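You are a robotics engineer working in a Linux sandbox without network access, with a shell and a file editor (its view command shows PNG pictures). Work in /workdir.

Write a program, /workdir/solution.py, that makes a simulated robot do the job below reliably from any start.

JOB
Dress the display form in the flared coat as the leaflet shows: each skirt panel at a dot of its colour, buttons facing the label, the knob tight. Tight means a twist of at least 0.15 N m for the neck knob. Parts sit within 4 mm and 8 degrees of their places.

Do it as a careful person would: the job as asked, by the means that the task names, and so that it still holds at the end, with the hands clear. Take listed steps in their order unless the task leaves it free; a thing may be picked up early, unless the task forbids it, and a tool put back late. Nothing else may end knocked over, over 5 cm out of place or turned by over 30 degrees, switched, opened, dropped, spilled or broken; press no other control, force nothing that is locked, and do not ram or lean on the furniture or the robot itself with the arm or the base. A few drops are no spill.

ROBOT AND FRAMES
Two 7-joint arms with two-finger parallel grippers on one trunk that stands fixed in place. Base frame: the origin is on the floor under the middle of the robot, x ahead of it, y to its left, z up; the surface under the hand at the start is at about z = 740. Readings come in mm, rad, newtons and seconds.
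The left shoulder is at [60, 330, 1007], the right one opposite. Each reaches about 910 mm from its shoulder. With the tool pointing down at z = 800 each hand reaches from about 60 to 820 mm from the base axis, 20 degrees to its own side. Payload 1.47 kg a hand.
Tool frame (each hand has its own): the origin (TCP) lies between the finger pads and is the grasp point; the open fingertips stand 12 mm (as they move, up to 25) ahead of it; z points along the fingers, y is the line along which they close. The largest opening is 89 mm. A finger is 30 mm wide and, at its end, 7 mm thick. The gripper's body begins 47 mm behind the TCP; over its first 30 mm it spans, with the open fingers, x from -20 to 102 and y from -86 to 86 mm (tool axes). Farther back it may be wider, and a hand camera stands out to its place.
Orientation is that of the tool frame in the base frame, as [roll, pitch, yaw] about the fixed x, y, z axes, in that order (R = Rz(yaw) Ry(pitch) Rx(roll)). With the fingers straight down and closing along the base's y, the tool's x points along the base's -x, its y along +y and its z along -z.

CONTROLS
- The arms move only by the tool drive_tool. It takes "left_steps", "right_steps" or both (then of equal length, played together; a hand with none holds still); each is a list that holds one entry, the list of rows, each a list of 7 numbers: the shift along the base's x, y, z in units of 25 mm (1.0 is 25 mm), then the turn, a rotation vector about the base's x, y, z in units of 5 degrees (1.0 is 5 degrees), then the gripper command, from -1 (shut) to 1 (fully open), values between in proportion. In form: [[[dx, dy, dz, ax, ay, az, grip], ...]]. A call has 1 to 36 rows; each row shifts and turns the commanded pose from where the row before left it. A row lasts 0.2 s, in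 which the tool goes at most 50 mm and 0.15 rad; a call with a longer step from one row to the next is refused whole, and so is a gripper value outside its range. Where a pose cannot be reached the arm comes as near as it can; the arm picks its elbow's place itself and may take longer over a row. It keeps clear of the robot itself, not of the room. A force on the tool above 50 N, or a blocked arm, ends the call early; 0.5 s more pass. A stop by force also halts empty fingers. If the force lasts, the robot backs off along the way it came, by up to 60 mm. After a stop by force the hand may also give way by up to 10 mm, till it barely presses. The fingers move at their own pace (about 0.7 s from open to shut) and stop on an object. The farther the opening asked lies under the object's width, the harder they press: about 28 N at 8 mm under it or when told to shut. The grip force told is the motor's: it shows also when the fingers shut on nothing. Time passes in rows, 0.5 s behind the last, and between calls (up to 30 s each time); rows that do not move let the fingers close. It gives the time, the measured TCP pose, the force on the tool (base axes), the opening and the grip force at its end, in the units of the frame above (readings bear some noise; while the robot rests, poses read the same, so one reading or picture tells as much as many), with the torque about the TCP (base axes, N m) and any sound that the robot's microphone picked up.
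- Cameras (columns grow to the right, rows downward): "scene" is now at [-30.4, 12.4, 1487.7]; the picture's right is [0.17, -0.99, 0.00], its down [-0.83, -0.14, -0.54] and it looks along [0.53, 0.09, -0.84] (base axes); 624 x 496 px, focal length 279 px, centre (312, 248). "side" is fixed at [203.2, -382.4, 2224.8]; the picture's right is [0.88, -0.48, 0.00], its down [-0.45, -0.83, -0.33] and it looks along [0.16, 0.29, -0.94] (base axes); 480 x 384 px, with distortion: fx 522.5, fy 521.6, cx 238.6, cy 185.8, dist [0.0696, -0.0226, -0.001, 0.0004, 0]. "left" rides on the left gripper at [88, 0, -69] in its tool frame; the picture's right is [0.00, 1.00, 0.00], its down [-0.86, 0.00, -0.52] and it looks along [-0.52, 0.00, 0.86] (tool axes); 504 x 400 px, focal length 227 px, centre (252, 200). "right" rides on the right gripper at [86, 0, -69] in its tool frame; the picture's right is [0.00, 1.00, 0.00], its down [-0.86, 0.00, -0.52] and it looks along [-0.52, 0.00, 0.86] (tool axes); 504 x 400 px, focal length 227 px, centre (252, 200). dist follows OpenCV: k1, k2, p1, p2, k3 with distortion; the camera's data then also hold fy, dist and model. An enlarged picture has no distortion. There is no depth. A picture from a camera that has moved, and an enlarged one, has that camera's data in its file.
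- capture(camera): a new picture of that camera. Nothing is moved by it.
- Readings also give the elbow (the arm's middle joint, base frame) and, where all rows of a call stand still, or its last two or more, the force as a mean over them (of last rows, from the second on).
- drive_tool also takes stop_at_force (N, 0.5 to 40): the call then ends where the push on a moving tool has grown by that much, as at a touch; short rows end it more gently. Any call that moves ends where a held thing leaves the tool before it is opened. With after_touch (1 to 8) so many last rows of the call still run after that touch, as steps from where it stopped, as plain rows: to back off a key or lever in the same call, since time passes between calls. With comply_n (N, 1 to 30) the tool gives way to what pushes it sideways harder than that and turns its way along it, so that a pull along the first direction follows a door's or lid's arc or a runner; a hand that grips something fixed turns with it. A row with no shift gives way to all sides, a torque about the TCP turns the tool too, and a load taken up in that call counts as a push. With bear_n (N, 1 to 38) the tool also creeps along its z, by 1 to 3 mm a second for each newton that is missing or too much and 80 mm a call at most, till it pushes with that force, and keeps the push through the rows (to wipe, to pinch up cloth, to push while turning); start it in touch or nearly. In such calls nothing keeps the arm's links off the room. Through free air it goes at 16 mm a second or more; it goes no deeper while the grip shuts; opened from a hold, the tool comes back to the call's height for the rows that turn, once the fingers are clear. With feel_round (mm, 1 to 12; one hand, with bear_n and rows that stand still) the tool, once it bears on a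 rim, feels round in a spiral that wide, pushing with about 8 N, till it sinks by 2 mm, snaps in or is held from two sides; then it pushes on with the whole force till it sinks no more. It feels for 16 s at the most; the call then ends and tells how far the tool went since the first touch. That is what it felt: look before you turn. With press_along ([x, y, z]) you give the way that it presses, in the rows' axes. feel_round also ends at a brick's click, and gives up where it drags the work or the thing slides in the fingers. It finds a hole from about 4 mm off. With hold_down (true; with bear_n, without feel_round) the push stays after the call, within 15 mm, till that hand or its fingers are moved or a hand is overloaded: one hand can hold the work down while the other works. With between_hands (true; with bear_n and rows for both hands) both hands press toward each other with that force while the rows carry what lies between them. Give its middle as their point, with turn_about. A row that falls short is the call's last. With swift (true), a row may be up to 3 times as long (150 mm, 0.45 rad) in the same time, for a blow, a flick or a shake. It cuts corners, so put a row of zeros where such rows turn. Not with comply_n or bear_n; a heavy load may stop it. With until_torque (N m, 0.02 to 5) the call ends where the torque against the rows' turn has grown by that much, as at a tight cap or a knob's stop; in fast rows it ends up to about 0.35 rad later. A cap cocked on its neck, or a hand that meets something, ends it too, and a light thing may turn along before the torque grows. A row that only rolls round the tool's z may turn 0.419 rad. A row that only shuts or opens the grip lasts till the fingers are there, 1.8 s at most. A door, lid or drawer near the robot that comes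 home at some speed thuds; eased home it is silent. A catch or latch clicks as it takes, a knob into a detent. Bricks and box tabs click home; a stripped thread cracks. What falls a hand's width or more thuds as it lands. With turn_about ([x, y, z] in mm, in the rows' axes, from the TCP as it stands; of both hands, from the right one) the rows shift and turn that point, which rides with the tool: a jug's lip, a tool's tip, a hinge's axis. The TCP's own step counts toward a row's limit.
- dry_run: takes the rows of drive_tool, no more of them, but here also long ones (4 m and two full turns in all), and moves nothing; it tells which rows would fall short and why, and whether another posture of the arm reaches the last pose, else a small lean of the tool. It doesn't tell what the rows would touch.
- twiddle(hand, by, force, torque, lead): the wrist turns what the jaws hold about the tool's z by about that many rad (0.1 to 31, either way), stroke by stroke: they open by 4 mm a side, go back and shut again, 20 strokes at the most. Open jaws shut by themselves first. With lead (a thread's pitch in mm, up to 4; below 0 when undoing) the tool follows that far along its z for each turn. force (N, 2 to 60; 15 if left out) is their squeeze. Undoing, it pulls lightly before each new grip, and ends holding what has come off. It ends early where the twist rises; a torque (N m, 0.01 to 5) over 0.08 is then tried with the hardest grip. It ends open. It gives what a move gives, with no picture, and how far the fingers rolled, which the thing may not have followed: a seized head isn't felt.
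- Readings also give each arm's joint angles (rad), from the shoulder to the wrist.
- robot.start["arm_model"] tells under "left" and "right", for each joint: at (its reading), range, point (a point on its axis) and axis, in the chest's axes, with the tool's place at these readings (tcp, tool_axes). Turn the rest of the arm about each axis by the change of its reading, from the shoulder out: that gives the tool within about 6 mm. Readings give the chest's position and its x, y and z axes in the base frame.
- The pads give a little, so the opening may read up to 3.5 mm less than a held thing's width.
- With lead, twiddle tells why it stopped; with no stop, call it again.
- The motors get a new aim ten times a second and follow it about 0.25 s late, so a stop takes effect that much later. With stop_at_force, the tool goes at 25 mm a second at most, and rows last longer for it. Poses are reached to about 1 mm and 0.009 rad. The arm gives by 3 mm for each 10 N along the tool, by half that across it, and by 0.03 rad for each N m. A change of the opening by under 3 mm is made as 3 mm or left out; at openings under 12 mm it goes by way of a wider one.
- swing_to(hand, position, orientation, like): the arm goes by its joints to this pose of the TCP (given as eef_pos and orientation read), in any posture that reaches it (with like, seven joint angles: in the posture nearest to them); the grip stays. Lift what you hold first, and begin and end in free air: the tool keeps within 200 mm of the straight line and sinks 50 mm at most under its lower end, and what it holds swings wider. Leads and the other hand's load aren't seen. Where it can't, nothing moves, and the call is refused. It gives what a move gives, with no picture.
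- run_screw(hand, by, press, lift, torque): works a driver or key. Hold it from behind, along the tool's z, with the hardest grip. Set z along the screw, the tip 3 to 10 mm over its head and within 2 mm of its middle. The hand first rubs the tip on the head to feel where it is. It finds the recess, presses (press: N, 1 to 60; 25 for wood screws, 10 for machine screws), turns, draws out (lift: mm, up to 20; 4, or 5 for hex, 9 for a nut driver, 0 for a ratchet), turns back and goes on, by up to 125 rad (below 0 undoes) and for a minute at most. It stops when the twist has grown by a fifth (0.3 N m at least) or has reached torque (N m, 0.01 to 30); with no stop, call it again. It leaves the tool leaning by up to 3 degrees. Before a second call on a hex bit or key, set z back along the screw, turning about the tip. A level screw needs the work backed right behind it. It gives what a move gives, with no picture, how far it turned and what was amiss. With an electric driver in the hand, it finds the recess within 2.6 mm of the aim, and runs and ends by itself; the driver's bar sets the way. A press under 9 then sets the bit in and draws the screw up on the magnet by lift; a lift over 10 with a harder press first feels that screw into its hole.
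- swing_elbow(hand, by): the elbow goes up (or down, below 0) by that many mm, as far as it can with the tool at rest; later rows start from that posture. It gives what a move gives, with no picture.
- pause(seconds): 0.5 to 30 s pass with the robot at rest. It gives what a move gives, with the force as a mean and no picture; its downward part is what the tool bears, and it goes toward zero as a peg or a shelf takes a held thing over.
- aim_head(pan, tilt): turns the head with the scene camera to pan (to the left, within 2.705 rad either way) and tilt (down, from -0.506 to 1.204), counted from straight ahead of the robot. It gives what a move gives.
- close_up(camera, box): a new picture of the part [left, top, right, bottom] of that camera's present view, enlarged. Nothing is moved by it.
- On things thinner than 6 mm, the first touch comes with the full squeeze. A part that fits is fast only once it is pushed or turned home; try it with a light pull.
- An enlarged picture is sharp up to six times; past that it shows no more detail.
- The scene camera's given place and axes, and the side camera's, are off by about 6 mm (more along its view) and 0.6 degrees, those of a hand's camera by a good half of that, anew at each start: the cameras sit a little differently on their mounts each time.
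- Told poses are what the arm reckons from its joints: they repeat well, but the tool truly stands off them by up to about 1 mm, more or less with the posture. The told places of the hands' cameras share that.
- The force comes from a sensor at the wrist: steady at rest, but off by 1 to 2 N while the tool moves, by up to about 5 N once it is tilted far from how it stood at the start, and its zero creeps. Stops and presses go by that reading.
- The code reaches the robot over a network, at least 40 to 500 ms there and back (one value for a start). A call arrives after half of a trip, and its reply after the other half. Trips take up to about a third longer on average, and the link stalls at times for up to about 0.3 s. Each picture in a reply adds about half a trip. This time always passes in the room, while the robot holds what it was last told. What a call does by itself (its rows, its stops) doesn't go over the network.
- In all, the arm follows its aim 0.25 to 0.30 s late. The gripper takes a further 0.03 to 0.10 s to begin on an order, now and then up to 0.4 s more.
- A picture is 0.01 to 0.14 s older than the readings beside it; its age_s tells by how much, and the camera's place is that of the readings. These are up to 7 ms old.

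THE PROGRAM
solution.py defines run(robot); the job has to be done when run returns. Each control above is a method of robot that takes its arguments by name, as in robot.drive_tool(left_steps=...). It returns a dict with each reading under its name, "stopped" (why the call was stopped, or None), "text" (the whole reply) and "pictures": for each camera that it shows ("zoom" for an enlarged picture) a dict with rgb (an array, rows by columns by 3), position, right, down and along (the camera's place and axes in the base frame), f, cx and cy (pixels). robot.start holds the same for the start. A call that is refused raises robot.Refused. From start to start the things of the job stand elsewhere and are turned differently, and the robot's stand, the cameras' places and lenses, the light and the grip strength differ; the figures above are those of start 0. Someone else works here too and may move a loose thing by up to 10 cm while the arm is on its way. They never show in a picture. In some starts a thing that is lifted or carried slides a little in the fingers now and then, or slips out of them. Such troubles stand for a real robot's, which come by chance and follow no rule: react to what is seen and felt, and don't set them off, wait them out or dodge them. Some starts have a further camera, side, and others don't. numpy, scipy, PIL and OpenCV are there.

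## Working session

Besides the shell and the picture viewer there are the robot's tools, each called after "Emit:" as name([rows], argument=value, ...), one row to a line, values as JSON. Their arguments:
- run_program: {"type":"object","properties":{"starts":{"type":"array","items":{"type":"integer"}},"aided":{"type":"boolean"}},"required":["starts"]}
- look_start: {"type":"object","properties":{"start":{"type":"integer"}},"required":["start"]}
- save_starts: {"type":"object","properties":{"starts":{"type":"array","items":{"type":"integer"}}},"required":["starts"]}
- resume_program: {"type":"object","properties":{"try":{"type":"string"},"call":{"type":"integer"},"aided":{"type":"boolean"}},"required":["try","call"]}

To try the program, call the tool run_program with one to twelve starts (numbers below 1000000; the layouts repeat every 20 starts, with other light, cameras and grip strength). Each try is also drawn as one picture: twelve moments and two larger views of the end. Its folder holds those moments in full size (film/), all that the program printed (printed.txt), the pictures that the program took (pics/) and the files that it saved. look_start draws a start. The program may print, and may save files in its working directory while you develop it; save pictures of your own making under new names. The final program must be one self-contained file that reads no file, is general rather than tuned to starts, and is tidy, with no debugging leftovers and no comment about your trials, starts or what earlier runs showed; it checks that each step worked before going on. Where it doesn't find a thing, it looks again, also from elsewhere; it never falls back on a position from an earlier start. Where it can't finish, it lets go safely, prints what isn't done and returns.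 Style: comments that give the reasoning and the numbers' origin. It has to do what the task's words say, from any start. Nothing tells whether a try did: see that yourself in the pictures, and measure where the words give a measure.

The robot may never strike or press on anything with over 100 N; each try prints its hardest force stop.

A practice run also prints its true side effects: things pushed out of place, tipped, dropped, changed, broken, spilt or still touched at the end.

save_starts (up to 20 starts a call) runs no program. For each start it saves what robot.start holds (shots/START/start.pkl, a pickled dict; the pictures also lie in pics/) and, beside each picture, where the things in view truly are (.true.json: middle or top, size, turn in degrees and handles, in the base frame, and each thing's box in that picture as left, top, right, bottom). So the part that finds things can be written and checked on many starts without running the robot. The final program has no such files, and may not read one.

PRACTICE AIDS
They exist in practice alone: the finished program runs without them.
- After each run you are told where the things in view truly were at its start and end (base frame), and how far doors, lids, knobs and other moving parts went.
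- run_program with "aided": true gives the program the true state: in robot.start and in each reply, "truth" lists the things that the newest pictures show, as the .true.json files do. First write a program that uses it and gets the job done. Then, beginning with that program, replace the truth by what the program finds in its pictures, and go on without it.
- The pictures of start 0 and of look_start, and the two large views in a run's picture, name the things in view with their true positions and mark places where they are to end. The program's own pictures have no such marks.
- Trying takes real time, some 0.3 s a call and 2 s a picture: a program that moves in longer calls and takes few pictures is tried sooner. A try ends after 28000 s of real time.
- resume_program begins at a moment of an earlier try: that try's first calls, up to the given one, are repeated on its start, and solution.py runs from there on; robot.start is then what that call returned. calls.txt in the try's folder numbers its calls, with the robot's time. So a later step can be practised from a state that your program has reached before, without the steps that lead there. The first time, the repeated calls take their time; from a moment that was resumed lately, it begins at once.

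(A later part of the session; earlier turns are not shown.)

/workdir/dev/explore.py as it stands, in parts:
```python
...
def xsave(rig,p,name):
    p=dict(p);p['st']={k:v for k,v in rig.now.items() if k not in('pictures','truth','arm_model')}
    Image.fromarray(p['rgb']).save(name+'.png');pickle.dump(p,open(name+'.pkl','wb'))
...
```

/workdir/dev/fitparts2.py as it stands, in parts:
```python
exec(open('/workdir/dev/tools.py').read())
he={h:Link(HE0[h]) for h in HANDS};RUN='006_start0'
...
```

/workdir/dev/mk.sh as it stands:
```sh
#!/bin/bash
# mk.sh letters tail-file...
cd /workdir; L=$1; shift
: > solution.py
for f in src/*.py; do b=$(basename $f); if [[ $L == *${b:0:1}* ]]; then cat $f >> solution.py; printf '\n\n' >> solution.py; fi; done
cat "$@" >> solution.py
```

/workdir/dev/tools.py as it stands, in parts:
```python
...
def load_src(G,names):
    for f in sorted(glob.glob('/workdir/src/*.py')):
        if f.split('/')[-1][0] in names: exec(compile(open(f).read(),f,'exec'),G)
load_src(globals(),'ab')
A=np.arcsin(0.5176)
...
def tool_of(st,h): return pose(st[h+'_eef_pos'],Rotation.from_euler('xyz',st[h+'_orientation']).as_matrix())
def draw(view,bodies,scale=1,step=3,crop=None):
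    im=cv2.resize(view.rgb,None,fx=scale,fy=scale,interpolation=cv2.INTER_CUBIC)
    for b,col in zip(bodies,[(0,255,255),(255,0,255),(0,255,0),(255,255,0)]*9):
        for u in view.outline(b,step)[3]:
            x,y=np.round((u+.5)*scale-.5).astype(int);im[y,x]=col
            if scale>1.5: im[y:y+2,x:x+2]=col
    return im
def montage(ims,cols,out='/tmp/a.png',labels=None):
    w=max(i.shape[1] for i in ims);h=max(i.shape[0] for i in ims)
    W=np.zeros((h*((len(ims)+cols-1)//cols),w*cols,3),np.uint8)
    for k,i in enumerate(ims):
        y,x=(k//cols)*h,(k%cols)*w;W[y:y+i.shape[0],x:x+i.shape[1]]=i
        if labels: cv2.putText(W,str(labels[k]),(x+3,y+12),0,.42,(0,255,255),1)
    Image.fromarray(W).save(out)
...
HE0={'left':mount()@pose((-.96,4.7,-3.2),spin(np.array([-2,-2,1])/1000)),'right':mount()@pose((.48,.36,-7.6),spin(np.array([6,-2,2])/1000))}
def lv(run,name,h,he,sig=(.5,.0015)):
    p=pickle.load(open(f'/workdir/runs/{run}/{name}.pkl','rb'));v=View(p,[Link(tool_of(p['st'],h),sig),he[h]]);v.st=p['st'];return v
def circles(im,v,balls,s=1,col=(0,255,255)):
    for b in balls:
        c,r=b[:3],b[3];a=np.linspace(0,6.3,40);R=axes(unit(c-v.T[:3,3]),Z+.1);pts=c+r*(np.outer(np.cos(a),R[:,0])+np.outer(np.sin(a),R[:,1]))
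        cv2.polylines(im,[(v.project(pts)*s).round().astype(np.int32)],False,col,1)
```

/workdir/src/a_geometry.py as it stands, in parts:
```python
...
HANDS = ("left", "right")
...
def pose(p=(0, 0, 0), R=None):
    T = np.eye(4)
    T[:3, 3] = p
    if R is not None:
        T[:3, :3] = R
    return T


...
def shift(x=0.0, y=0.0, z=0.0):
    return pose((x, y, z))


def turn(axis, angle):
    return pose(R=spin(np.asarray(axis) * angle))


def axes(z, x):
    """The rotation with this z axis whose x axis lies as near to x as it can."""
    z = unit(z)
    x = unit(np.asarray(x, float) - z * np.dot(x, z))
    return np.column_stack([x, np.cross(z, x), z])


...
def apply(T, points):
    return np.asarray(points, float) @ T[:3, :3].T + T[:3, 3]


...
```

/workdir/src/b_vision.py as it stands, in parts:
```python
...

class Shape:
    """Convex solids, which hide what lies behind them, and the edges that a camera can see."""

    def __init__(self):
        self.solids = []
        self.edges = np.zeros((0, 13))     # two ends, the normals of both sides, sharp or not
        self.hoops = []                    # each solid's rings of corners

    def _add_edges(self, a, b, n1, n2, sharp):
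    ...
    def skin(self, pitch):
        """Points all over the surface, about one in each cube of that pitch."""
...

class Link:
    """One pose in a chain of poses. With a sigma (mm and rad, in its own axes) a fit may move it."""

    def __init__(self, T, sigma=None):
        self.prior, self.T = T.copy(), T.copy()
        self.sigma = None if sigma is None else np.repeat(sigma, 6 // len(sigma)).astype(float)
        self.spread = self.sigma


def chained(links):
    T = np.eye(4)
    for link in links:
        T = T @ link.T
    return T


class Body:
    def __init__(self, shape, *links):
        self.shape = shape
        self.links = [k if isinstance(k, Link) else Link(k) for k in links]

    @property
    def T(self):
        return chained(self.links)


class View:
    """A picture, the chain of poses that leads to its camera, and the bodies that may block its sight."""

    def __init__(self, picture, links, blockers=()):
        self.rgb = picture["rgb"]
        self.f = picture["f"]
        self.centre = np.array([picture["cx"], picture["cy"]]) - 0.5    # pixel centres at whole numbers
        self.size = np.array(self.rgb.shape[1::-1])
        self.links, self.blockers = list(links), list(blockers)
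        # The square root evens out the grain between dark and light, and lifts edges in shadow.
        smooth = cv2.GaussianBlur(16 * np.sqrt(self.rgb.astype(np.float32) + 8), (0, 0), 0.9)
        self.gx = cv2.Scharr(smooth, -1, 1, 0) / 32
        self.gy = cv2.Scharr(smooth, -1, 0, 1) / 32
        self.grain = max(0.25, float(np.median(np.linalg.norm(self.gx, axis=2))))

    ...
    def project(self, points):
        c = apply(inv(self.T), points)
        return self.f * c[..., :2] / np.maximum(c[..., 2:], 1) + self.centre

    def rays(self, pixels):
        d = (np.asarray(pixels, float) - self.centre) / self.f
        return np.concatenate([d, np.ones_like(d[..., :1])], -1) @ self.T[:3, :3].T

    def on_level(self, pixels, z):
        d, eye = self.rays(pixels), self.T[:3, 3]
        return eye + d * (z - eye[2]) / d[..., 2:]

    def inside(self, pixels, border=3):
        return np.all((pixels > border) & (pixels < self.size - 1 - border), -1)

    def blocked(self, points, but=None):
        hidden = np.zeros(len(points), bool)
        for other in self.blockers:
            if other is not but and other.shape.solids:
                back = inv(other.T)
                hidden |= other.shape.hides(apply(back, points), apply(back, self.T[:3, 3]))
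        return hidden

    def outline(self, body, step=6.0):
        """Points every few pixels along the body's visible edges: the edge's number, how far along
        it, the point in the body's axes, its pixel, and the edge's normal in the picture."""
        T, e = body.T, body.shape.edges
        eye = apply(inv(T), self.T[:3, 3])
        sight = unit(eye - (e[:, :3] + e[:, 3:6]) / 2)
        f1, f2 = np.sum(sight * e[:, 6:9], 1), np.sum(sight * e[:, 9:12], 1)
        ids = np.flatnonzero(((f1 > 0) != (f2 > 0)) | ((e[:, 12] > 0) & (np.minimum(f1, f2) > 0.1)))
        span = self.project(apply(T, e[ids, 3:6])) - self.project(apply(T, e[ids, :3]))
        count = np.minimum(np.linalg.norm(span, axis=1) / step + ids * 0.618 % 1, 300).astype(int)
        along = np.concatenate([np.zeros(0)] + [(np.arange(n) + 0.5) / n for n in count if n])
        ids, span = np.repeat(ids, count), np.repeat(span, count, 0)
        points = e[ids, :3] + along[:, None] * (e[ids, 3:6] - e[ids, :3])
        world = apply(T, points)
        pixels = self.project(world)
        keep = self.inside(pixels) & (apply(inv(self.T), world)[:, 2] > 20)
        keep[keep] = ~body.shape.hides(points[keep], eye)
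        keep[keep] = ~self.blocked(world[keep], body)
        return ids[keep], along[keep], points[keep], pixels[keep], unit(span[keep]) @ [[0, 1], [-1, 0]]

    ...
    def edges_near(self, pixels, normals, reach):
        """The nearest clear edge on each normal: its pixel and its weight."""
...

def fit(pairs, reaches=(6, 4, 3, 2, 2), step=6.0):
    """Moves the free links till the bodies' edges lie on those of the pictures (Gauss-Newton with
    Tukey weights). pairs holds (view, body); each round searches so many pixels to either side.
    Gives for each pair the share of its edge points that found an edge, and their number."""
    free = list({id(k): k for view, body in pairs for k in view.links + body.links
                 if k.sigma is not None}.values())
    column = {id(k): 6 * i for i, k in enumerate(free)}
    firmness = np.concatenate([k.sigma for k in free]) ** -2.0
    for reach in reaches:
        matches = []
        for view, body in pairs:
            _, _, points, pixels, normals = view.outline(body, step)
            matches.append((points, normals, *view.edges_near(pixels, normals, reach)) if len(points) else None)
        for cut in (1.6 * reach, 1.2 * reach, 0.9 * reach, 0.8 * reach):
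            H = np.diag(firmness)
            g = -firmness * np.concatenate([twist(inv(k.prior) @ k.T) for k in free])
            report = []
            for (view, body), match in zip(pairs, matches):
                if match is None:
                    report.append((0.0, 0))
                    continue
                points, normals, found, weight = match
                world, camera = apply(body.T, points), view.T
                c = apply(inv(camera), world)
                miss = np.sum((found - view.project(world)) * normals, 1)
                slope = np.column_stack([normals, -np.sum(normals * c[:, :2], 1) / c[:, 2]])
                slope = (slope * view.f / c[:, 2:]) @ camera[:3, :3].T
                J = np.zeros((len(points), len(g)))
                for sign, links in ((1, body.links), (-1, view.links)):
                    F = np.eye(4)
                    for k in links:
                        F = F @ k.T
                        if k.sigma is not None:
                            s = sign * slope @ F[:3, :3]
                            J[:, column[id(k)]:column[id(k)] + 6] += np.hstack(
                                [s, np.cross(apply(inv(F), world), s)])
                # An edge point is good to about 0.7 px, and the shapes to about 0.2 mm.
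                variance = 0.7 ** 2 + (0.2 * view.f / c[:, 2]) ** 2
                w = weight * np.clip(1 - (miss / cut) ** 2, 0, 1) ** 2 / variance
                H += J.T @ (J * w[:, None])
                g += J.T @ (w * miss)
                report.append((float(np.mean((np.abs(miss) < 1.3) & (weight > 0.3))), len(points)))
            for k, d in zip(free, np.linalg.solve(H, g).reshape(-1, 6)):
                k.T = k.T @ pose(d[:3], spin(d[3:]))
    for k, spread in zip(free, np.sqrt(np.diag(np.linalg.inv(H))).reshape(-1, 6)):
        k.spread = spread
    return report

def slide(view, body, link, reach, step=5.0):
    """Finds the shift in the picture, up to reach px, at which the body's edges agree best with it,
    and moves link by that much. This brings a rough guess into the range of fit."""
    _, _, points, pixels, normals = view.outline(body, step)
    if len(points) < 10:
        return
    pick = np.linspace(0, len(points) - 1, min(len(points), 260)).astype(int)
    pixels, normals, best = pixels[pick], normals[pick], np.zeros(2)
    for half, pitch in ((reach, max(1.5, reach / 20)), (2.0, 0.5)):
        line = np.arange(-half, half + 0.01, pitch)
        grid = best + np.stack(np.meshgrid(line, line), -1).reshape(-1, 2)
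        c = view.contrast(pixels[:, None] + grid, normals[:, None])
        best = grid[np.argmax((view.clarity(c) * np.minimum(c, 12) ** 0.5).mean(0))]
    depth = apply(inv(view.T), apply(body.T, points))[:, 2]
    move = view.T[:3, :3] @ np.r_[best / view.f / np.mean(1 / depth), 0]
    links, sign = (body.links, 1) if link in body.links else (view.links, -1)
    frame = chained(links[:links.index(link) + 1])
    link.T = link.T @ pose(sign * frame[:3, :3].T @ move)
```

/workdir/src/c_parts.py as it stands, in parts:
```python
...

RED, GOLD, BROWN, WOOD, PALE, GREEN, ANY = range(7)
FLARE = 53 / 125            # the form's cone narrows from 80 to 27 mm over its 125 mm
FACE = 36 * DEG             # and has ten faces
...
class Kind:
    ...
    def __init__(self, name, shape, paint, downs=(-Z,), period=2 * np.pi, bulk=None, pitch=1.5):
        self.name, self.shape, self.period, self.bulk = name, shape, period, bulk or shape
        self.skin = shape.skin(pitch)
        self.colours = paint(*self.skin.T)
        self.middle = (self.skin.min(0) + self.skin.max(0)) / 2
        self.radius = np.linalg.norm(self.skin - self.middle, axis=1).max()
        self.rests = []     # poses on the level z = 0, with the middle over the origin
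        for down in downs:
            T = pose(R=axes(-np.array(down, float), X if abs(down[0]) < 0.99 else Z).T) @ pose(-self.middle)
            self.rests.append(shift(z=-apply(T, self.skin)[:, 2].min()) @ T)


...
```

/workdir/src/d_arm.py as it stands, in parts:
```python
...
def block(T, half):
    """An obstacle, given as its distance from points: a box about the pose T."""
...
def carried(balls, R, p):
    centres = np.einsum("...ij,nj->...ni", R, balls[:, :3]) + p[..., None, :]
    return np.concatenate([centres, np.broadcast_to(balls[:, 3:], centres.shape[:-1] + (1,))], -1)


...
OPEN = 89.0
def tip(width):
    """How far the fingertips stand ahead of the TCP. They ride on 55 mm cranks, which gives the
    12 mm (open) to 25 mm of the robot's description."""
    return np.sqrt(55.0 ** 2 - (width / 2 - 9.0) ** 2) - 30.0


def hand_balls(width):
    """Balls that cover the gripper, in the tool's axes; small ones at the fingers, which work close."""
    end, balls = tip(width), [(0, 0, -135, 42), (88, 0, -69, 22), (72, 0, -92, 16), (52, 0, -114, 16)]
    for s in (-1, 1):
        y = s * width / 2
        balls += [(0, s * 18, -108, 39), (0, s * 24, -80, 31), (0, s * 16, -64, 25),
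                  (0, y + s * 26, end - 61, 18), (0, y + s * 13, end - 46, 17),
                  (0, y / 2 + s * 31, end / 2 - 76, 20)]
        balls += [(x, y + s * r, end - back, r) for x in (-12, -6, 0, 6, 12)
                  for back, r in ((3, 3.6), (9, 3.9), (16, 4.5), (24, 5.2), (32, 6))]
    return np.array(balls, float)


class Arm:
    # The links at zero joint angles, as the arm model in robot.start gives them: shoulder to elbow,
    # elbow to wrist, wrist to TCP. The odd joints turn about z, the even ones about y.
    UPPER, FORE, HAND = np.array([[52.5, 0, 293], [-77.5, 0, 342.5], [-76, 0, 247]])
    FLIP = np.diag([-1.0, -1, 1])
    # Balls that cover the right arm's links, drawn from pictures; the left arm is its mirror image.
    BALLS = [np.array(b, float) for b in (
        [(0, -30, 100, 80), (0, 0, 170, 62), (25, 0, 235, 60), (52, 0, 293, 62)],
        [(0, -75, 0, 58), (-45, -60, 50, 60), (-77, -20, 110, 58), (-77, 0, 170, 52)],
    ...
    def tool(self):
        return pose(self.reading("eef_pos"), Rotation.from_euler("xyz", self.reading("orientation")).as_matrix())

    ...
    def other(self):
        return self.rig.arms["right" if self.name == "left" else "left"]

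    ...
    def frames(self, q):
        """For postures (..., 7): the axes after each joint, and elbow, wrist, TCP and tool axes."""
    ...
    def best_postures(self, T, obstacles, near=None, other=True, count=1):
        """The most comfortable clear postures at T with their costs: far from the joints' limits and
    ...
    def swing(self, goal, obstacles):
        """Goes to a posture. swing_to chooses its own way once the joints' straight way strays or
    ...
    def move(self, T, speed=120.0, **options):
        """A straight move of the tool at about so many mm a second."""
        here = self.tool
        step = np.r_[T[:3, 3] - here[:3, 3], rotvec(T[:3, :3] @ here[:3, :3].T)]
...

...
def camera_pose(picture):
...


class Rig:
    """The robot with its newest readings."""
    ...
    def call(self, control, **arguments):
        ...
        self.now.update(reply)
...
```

```bash
cd /workdir; python - <<'EOF'
s=open('src/b_vision.py').read()
# reaches in mm
s=s.replace('''def fit(pairs, reaches=(6, 4, 3, 2, 2), step=6.0):
    """Moves the free links till the bodies' edges lie on those of the pictures (Gauss-Newton with
    Tukey weights). pairs holds (view, body); each round searches so many pixels to either side.
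    Gives for each pair the share of its edge points that found an edge, and their number."""''',
'''def fit(pairs, doubt=2.0, step=6.0):
    """Moves the free links till the bodies' edges lie on those of the pictures (Gauss-Newton with
    Tukey weights). pairs holds (view, body). The search for edges narrows from doubt (mm) to two
    pixels. Gives for each pair the share of its edge points that found an edge, and their number."""''')
s=s.replace('''    for reach in reaches:
        matches = []
        for view, body in pairs:
            _, _, points, pixels, normals = view.outline(body, step)
            matches.append((points, normals, *view.edges_near(pixels, normals, reach)) if len(points) else None)
        for cut in (1.6 * reach, 1.2 * reach, 0.9 * reach, 0.8 * reach):''','''    for reach_mm in (*np.geomspace(doubt, 0.4, 3 + int(doubt ** 0.7)), 0):
        matches = []
        for view, body in pairs:
            points, pixels, normals = view.outline(body, step)
            if len(points):
                reach = np.clip(np.ceil(reach_mm * view.scale(apply(body.T, points.mean(0)))), 2, 30)
                matches.append((points, normals, reach, *view.edges_near(pixels, normals, reach)))
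            else:
                matches.append(None)
        for cut in (1.6, 1.2, 0.9, 0.8):''')
s=s.replace("points, normals, found, weight = match","points, normals, reach, found, weight = match")
s=s.replace("(miss / cut) ** 2","(miss / (cut * reach)) ** 2")
s=s.replace('''        """Points every few pixels along the body's visible edges: the edge's number, how far along
        it, the point in the body's axes, its pixel, and the edge's normal in the picture."""''','''        """Points every few pixels along the body's visible edges: in the body's axes, in the picture,
        and the edge's normal there."""''')
s=s.replace("return ids[keep], along[keep], points[keep], pixels[keep]","return points[keep], pixels[keep]")
s=s.replace("_, _, points, pixels, normals = view.outline(body, step)","points, pixels, normals = view.outline(body, step)")
s=s.replace('''    def rays(self, pixels):
        d = (np.asarray(pixels, float) - self.centre) / self.f
        return np.concatenate([d, np.ones_like(d[..., :1])], -1) @ self.T[:3, :3].T

    def on_level(self, pixels, z):
        d, eye = self.rays(pixels), self.T[:3, 3]
        return eye + d * (z - eye[2]) / d[..., 2:]
''','''    def scale(self, point):
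        """Pixels to the millimetre at a point."""
        return self.f / np.linalg.norm(point - self.T[:3, 3])
''')
s=s.replace('''            if other is not but and other.shape.solids:''','''            if other is not but:''')
s=s.replace('''def slide(view, body, link, reach, step=5.0):
    """Finds the shift in the picture, up to reach px, at which the body's edges agree best with it,
    and moves link by that much. This brings a rough guess into the range of fit."""''','''def slide(view, body, link, doubt, step=5.0):
    """Finds the shift in the picture, up to doubt (mm), at which the body's edges agree best with it,
    and moves link by that much. This brings a rough guess into the range of fit."""''')
s=s.replace('''    for half, pitch in ((reach,''','''    reach = doubt * view.scale(apply(body.T, points.mean(0)))
    for half, pitch in ((reach,''')
s=s.replace('''class Link:''','''class Balls:
    """The robot's own parts, as far as they block a camera's sight."""

    def __init__(self, balls):
        self.balls = balls

    def hides(self, points, eye):
        centres, radii = self.balls[:, :3] - eye, self.balls[:, 3]
        outside = np.linalg.norm(centres, axis=1) > radii + 12      # a camera's own housing is no bar
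        centres, radii, rays = centres[outside], radii[outside], points - eye
        length = np.linalg.norm(rays, axis=1, keepdims=True)
        along = rays @ centres.T / length
        t = np.clip(along, 0, length)
        return np.any(np.sum(centres ** 2, 1) - 2 * t * along + t * t < radii ** 2, 1)


class Link:''')
s=s.replace('''    @property
    def T(self):
        return chained(self.links)


class View:''','''    @property
    def T(self):
        return chained(self.links)


class View:''')
s=s.replace('''    def __init__(self, picture, links, blockers=()):
        self.rgb = picture["rgb"]
''','''    def __init__(self, picture, links, blockers=(), cast=(0, 0, 0)):
        self.rgb, self.cast = picture["rgb"], cast
''')
s=s.replace('''    def outline(self, body, step=6.0):''','''    def colours(self, points, but=None):
        """How well the picture shows each of the colours at these points, and which of them it shows."""
        pixels = self.project(points)
        rgb = cv2.remap(self.rgb, pixels.astype(np.float32).reshape(len(points), -1, 2), None, cv2.INTER_LINEAR)
        tint = tints(rgb).reshape(points.shape)[..., None, :] - self.cast
        margin = np.minimum(tint - TINTS[:, 0::2], TINTS[:, 1::2] - tint) / [0.08, 0.08, 0.4]
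        seen = self.inside(pixels)
        seen[seen] = ~self.blocked(points[seen], but)
        return np.clip(0.5 + margin.min(-1), 0, 1).astype(np.float32), seen

    def outline(self, body, step=6.0):''')
s=s.replace('''class Shape:''','''def tints(rgb):
    """log(R / G) and log(G / B), which shade leaves alone, and the brightness log(G)."""
    return np.log(rgb + 4.0) @ np.array([[1, 0, 0], [-1, 1, 1], [0, -1, 0]])


# The range of each colour's tints, with the camera's cast taken off so that the mat reads MAT_TINT.
RED, GOLD, BROWN, PALE, GREEN, ANY = range(6)
TINTS = np.array([(0.45, 3, -1, 0.28, 0, 9), (-0.2, 0.7, 0.56, 3, 0, 9), (0.17, 0.48, 0.2, 0.62, 0, 9),
                  (-0.04, 0.21, 0.0, 0.38, 4.2, 9), (-0.5, -0.07, -0.1, 0.35, 0, 9), (-9, 9, -9, 9, -9, 9)])
MAT_TINT = np.array([-0.155, 0.155, 4.45])


class Shape:''')
s+='''

def survey_grid(centre, count, pitch):
    line = pitch * np.arange(-count, count + 1)
    return centre + np.stack([*np.meshgrid(line, line, indexing="ij"), np.zeros((len(line),) * 2)], -1)


def colour_search(view, kind, rests, centre, half):
    """Finds a kind of thing by its colours, within half (mm) of a spot on the ground. The picture is
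    laid flat on the ground, and so is the thing's painted likeness as the camera would see it in
    each way that it can lie. Gives (score, pose) for the best place and turn of each."""
    pitch, eye = 2.5, view.T[:3, 3]

    def flat(points):
        on_ground = eye + (points - eye) * (centre[2] - eye[2]) / np.minimum(points[:, 2:] - eye[2], -30)
        return np.round((on_ground - centre)[:, :2] / pitch).astype(int)

    n, stamps = int(half / pitch), []
    for rest in rests:
        upward = np.argsort(apply(rest, kind.skin)[:, 2])
        period = kind.period if rest[2, 2] > 0.99 or rest[2, 2] < -0.99 else 2 * np.pi
        for yaw in np.linspace(0, period, int(period * kind.radius / 9) + 1, endpoint=False):
            T = pose(centre) @ turn(Z, yaw) @ rest
            stamps.append((T, upward))
    reach = max(np.abs(flat(apply(T, kind.skin[::7]))).max() for T, _ in stamps) + 10
    if reach > 250:
        return []
    likeness, seen = view.colours(survey_grid(centre, n + reach, pitch))
    if any((likeness[..., c][seen] > 0.7).sum() < 8 for c in kind.marks):
        return []
    likeness[~seen] = 0.25
    around = np.where(seen, 1 - 0.75 * likeness[..., kind.main], 0.6).astype(np.float32)
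    found = []
    for T, upward in stamps:
        spots = flat(apply(T, kind.skin[upward]))
        low = spots.min(0) - 3
        stamp = np.full(spots.max(0) - low + 4, 255, np.uint8)
        stamp[tuple((spots - low).T)] = kind.colours[upward]
        body = cv2.morphologyEx(np.uint8(stamp != 255), cv2.MORPH_CLOSE, np.ones((2, 2)))
        rim = cv2.dilate(body, np.ones((7, 7))) - cv2.dilate(body, np.ones((3, 3)))
        (i, j), (h, w) = low + reach, stamp.shape
        total, weights = 0, 0
        for image, mask in [(likeness[..., c], stamp == c) for c in range(ANY)] + [(around, rim)]:
            if mask.sum() > 5:
                mean = cv2.matchTemplate(image[i:i + h + 2 * n, j:j + w + 2 * n], np.float32(mask / mask.sum()), cv2.TM_CCORR)
                total, weights = total + mask.sum() ** 0.3 * np.log(np.maximum(mean, 0.02)), weights + mask.sum() ** 0.3
        score = np.exp(total / weights)
        for u, v in np.argwhere((score > 0.4) & (score == cv2.dilate(score, np.ones((9, 9))))):
            found.append((float(score[u, v]), shift((u - n) * pitch, (v - n) * pitch) @ T))
    return found
'''
open('src/b_vision.py','w').write(s)
s=open('src/c_parts.py').read()
s=s.replace("RED, GOLD, BROWN, WOOD, PALE, GREEN, ANY = range(7)\n","").replace("WOOD","BROWN")
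s=s.replace('''        self.colours = paint(*self.skin.T)
''','''        self.colours = paint(*self.skin.T)
        counts = np.bincount(self.colours, minlength=6)[:ANY]
        self.main = counts.argmax()
        self.marks = [RED] if counts[RED] else [BROWN] if counts[BROWN] else [GOLD]
''')
open('src/c_parts.py','w').write(s)
s=open('dev/tools.py').read()
s=s.replace("view.outline(b,step)[3]","view.outline(b,step)[1]").replace("load_src(globals(),'ab')","load_src(globals(),'abc')")
open('dev/tools.py','w').write(s)
EOF
cat > /tmp/d.py <<'EOF'
exec(open('/workdir/dev/tools.py').read())
he={h:Link(HE0[h]) for h in HANDS}
ims=[]
for n in ['g0','g1','g2','g4','gz2','own2']:
    h='left' if n.startswith('own') else 'right'
    v=lv('006_start0',n,h,he);im=v.rgb.copy();T=tool_of(v.st,'left')
    im=cv2.resize(im,None,fx=1.2,fy=1.2,interpolation=cv2.INTER_CUBIC)
    B=carried(hand_balls(v.st['left_width']),T[:3,:3],T[:3,3]);B=B[np.linalg.norm(B[:,:3]-v.T[:3,3],axis=1)>B[:,3]+12]
    circles(im,v,B,1.2);ims.append(im)
montage(ims,3)
EOF
python - <<'EOF'
s=open('/workdir/src/d_arm.py').read()
a=s.index('def hand_balls');b=s.index('class Arm:')
s=s[:a]+'''def hand_balls(width):
    """Balls that cover the gripper and its camera, in the tool's axes, drawn from pictures of it.
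    Those at the fingers are small, since the fingers work close to things."""
    end, balls = tip(width), [(0, 0, -140, 44), (95, 0, -80, 25), (73, 0, -102, 17), (54, 0, -122, 18)]
    for s in (-1, 1):
        y = s * width / 2
        balls += [(0, s * 18, -112, 39), (0, s * 26, -86, 30), (0, s * 10, -66, 23), (0, s * 31, -66, 23),
                  (0, y + s * 24, end - 69, 20), (0, y + s * 13, end - 50, 17), (0, y / 2 + s * 33, end / 2 - 78, 21)]
        balls += [(x, y + s * 9, end - back, 6.5) for x in (-4, 4) for back in (14, 24, 34)]
        balls += [(x, y + s * 3.8, end - back, 3.9) for x in (-11.8, -6, 0, 6, 11.8) for back in (3.8, 10, 18, 27, 37)]
    return np.array(balls, float)


'''+s[b:]
open('/workdir/src/d_arm.py','w').write(s)
EOF
python /tmp/d.py
```

```text
(no output)
```

View /tmp/a.png

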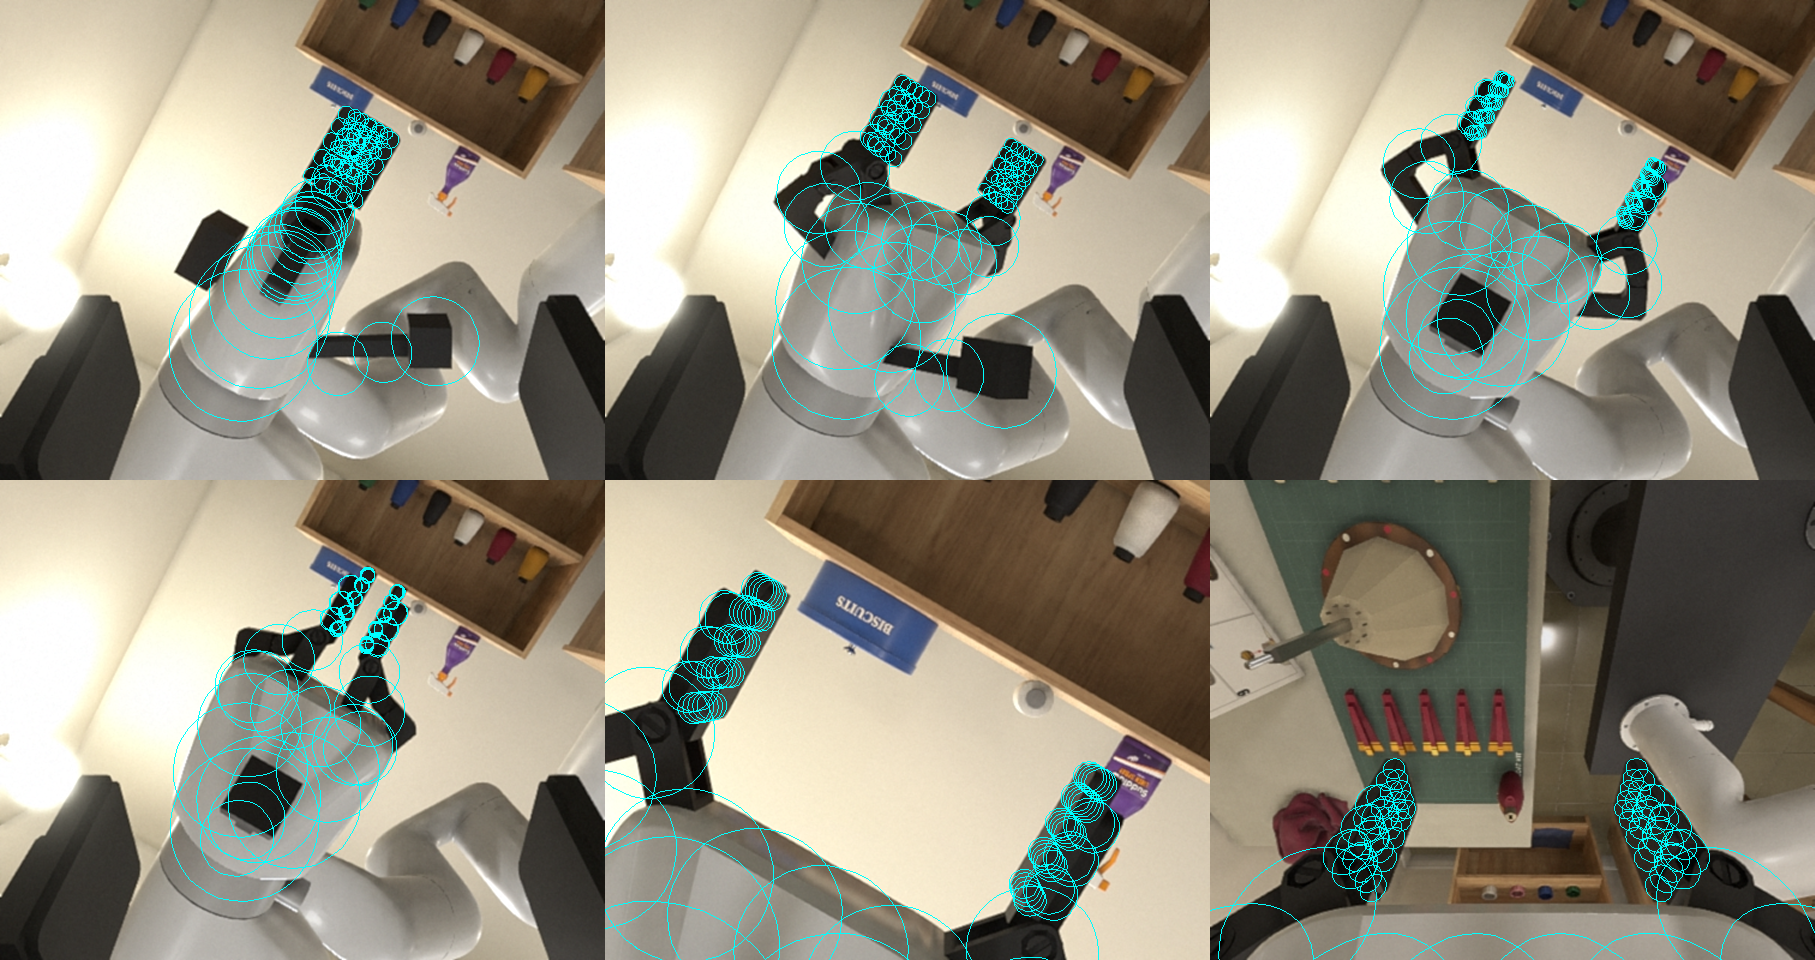

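```bash
cd /workdir; cat > /tmp/d.py <<'EOF'
exec(open('/workdir/dev/tools.py').read())
he={h:Link(HE0[h]) for h in HANDS}
ims=[]
for n,plane in [('g0',0),('g5',0),('g2',1),('g3',1),('g4',1)]:
    v=lv('006_start0',n,'right',he);T=tool_of(v.st,'left');s=2.5
    u,w=np.meshgrid(np.arange(-120,120,1/s),np.arange(-170,40,1/s));P=np.zeros(u.shape+(3,));P[...,plane]=u;P[...,2]=w
    im=cv2.remap(v.rgb,v.project(apply(T,P)).astype(np.float32),None,cv2.INTER_CUBIC);im=(255*(im/255.)**.6).astype(np.uint8)
    for b in hand_balls(v.st['left_width']):
        if b[3]>10:cv2.circle(im,(int((b[plane]+120)*s),int((b[2]+170)*s)),int(b[3]*s),(0,255,255),1)
    for k in range(-120,120,20):cv2.putText(im,str(k),(int((k+120)*s),520),0,.35,(255,0,0))
    for k in range(-160,40,20):cv2.putText(im,str(k),(0,int((k+170)*s)),0,.35,(255,0,0))
    ims.append(im)
montage(ims,3)
EOF
python /tmp/d.py
```

```text
(no output)
```

View /tmp/a.png

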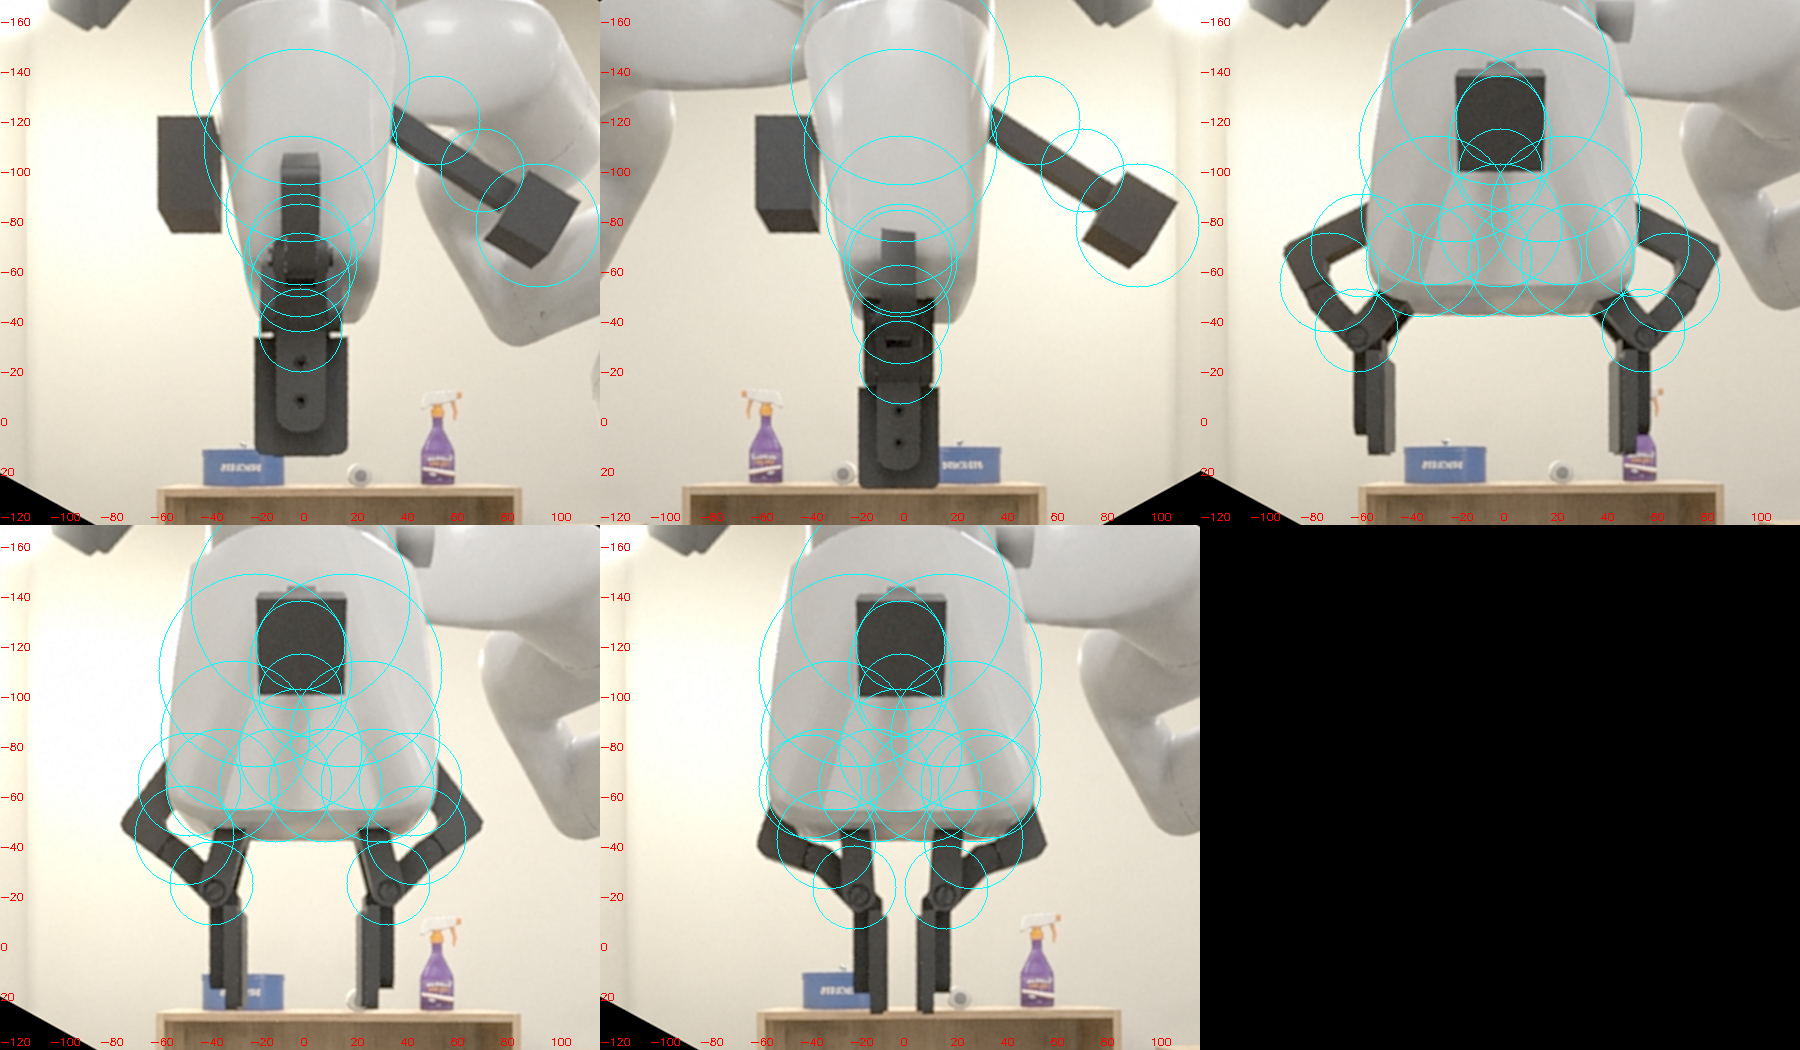

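```bash
cd /workdir; python - <<'EOF'
s=open('/workdir/src/d_arm.py').read()
a=s.index('def hand_balls');b=s.index('class Arm:')
s=s[:a]+'''def hand_balls(width):
    """Balls that cover the gripper and its camera, in the tool's axes, drawn from pictures of it.
    Those at the fingers are small, since the fingers work close to things."""
    end = tip(width)
    out, back = (np.interp(width, (0, 45, OPEN), v) for v in ((42, 60, 76), (44, 51, 66)))     # the knuckles
    balls = [(0, 0, -140, 44), (93, 0, -82, 25), (70, 0, -96, 14), (50, 0, -110, 16)]
    for s in (-1, 1):
        y = s * width / 2
        balls += [(0, s * 18, -112, 39), (0, s * 26, -86, 30), (0, s * 10, -66, 23), (0, s * 31, -66, 23),
                  (-43, s * 8, -90, 20), (-43, s * 8, -110, 20), (0, s * out, -back, 15),
                  (0, s * (24 + out / 2), -back - 11, 14), (0, y + s * 27, end - 62, 15), (0, y + s * 11, end - 49, 15)]
        balls += [(x, y + s * 9, end - d, 6.5) for x in (-4, 4) for d in (14, 24, 34)]
        balls += [(x, y + s * 3.8, end - d, 3.9) for x in (-11.8, -6, 0, 6, 11.8) for d in (3.8, 10, 18, 27, 37)]
    return np.array(balls, float)


'''+s[b:]
open('/workdir/src/d_arm.py','w').write(s)
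EOF
cat > dev/t2.py <<'EOF'
def run(robot):
    rig=Rig(robot);L=rig.arms['left'];R=rig.arms['right']
    obs=[block(shift(800,0,700),np.array([560,900,340]))]
    for a in(L,R):a.move(shift(0,0,max(0,1130-a.tool[2,3]))@a.tool)
    for a in sorted((L,R),key=lambda a:-a.side*a.tool[1,3]):
        T=pose((200,a.side*720,1130),axes(-Z,-X));q=a.best_postures(T,obs,a.q)[0][0];print(q,a.frames(q)[1]);a.swing(q,obs)
    p=rig.call('capture',camera='scene')['pictures']['scene'];xsave(rig,p,'scene')
    v=View(p,[Link(camera_pose(p))])
    for i,y in enumerate((380,-250)):
        u=v.project(np.array([[x,y+d,z] for x,z in((250,740),(950,800)) for d in(-330,330)]));c=(u.min(0)+u.max(0))/2;h=((u.max(0)-u.min(0))/[624,496]).max()/2*np.array([624,496])
        c=np.clip(c,h,[624,496]-h)
        xsave(rig,rig.call('close_up',camera='scene',box=[int(b) for b in(*(c-h),*(c+h))])['pictures']['zoom'],f'scene{i}')
EOF
dev/mk.sh abcd dev/explore.py dev/t2.py
```

```text
(no output)
```

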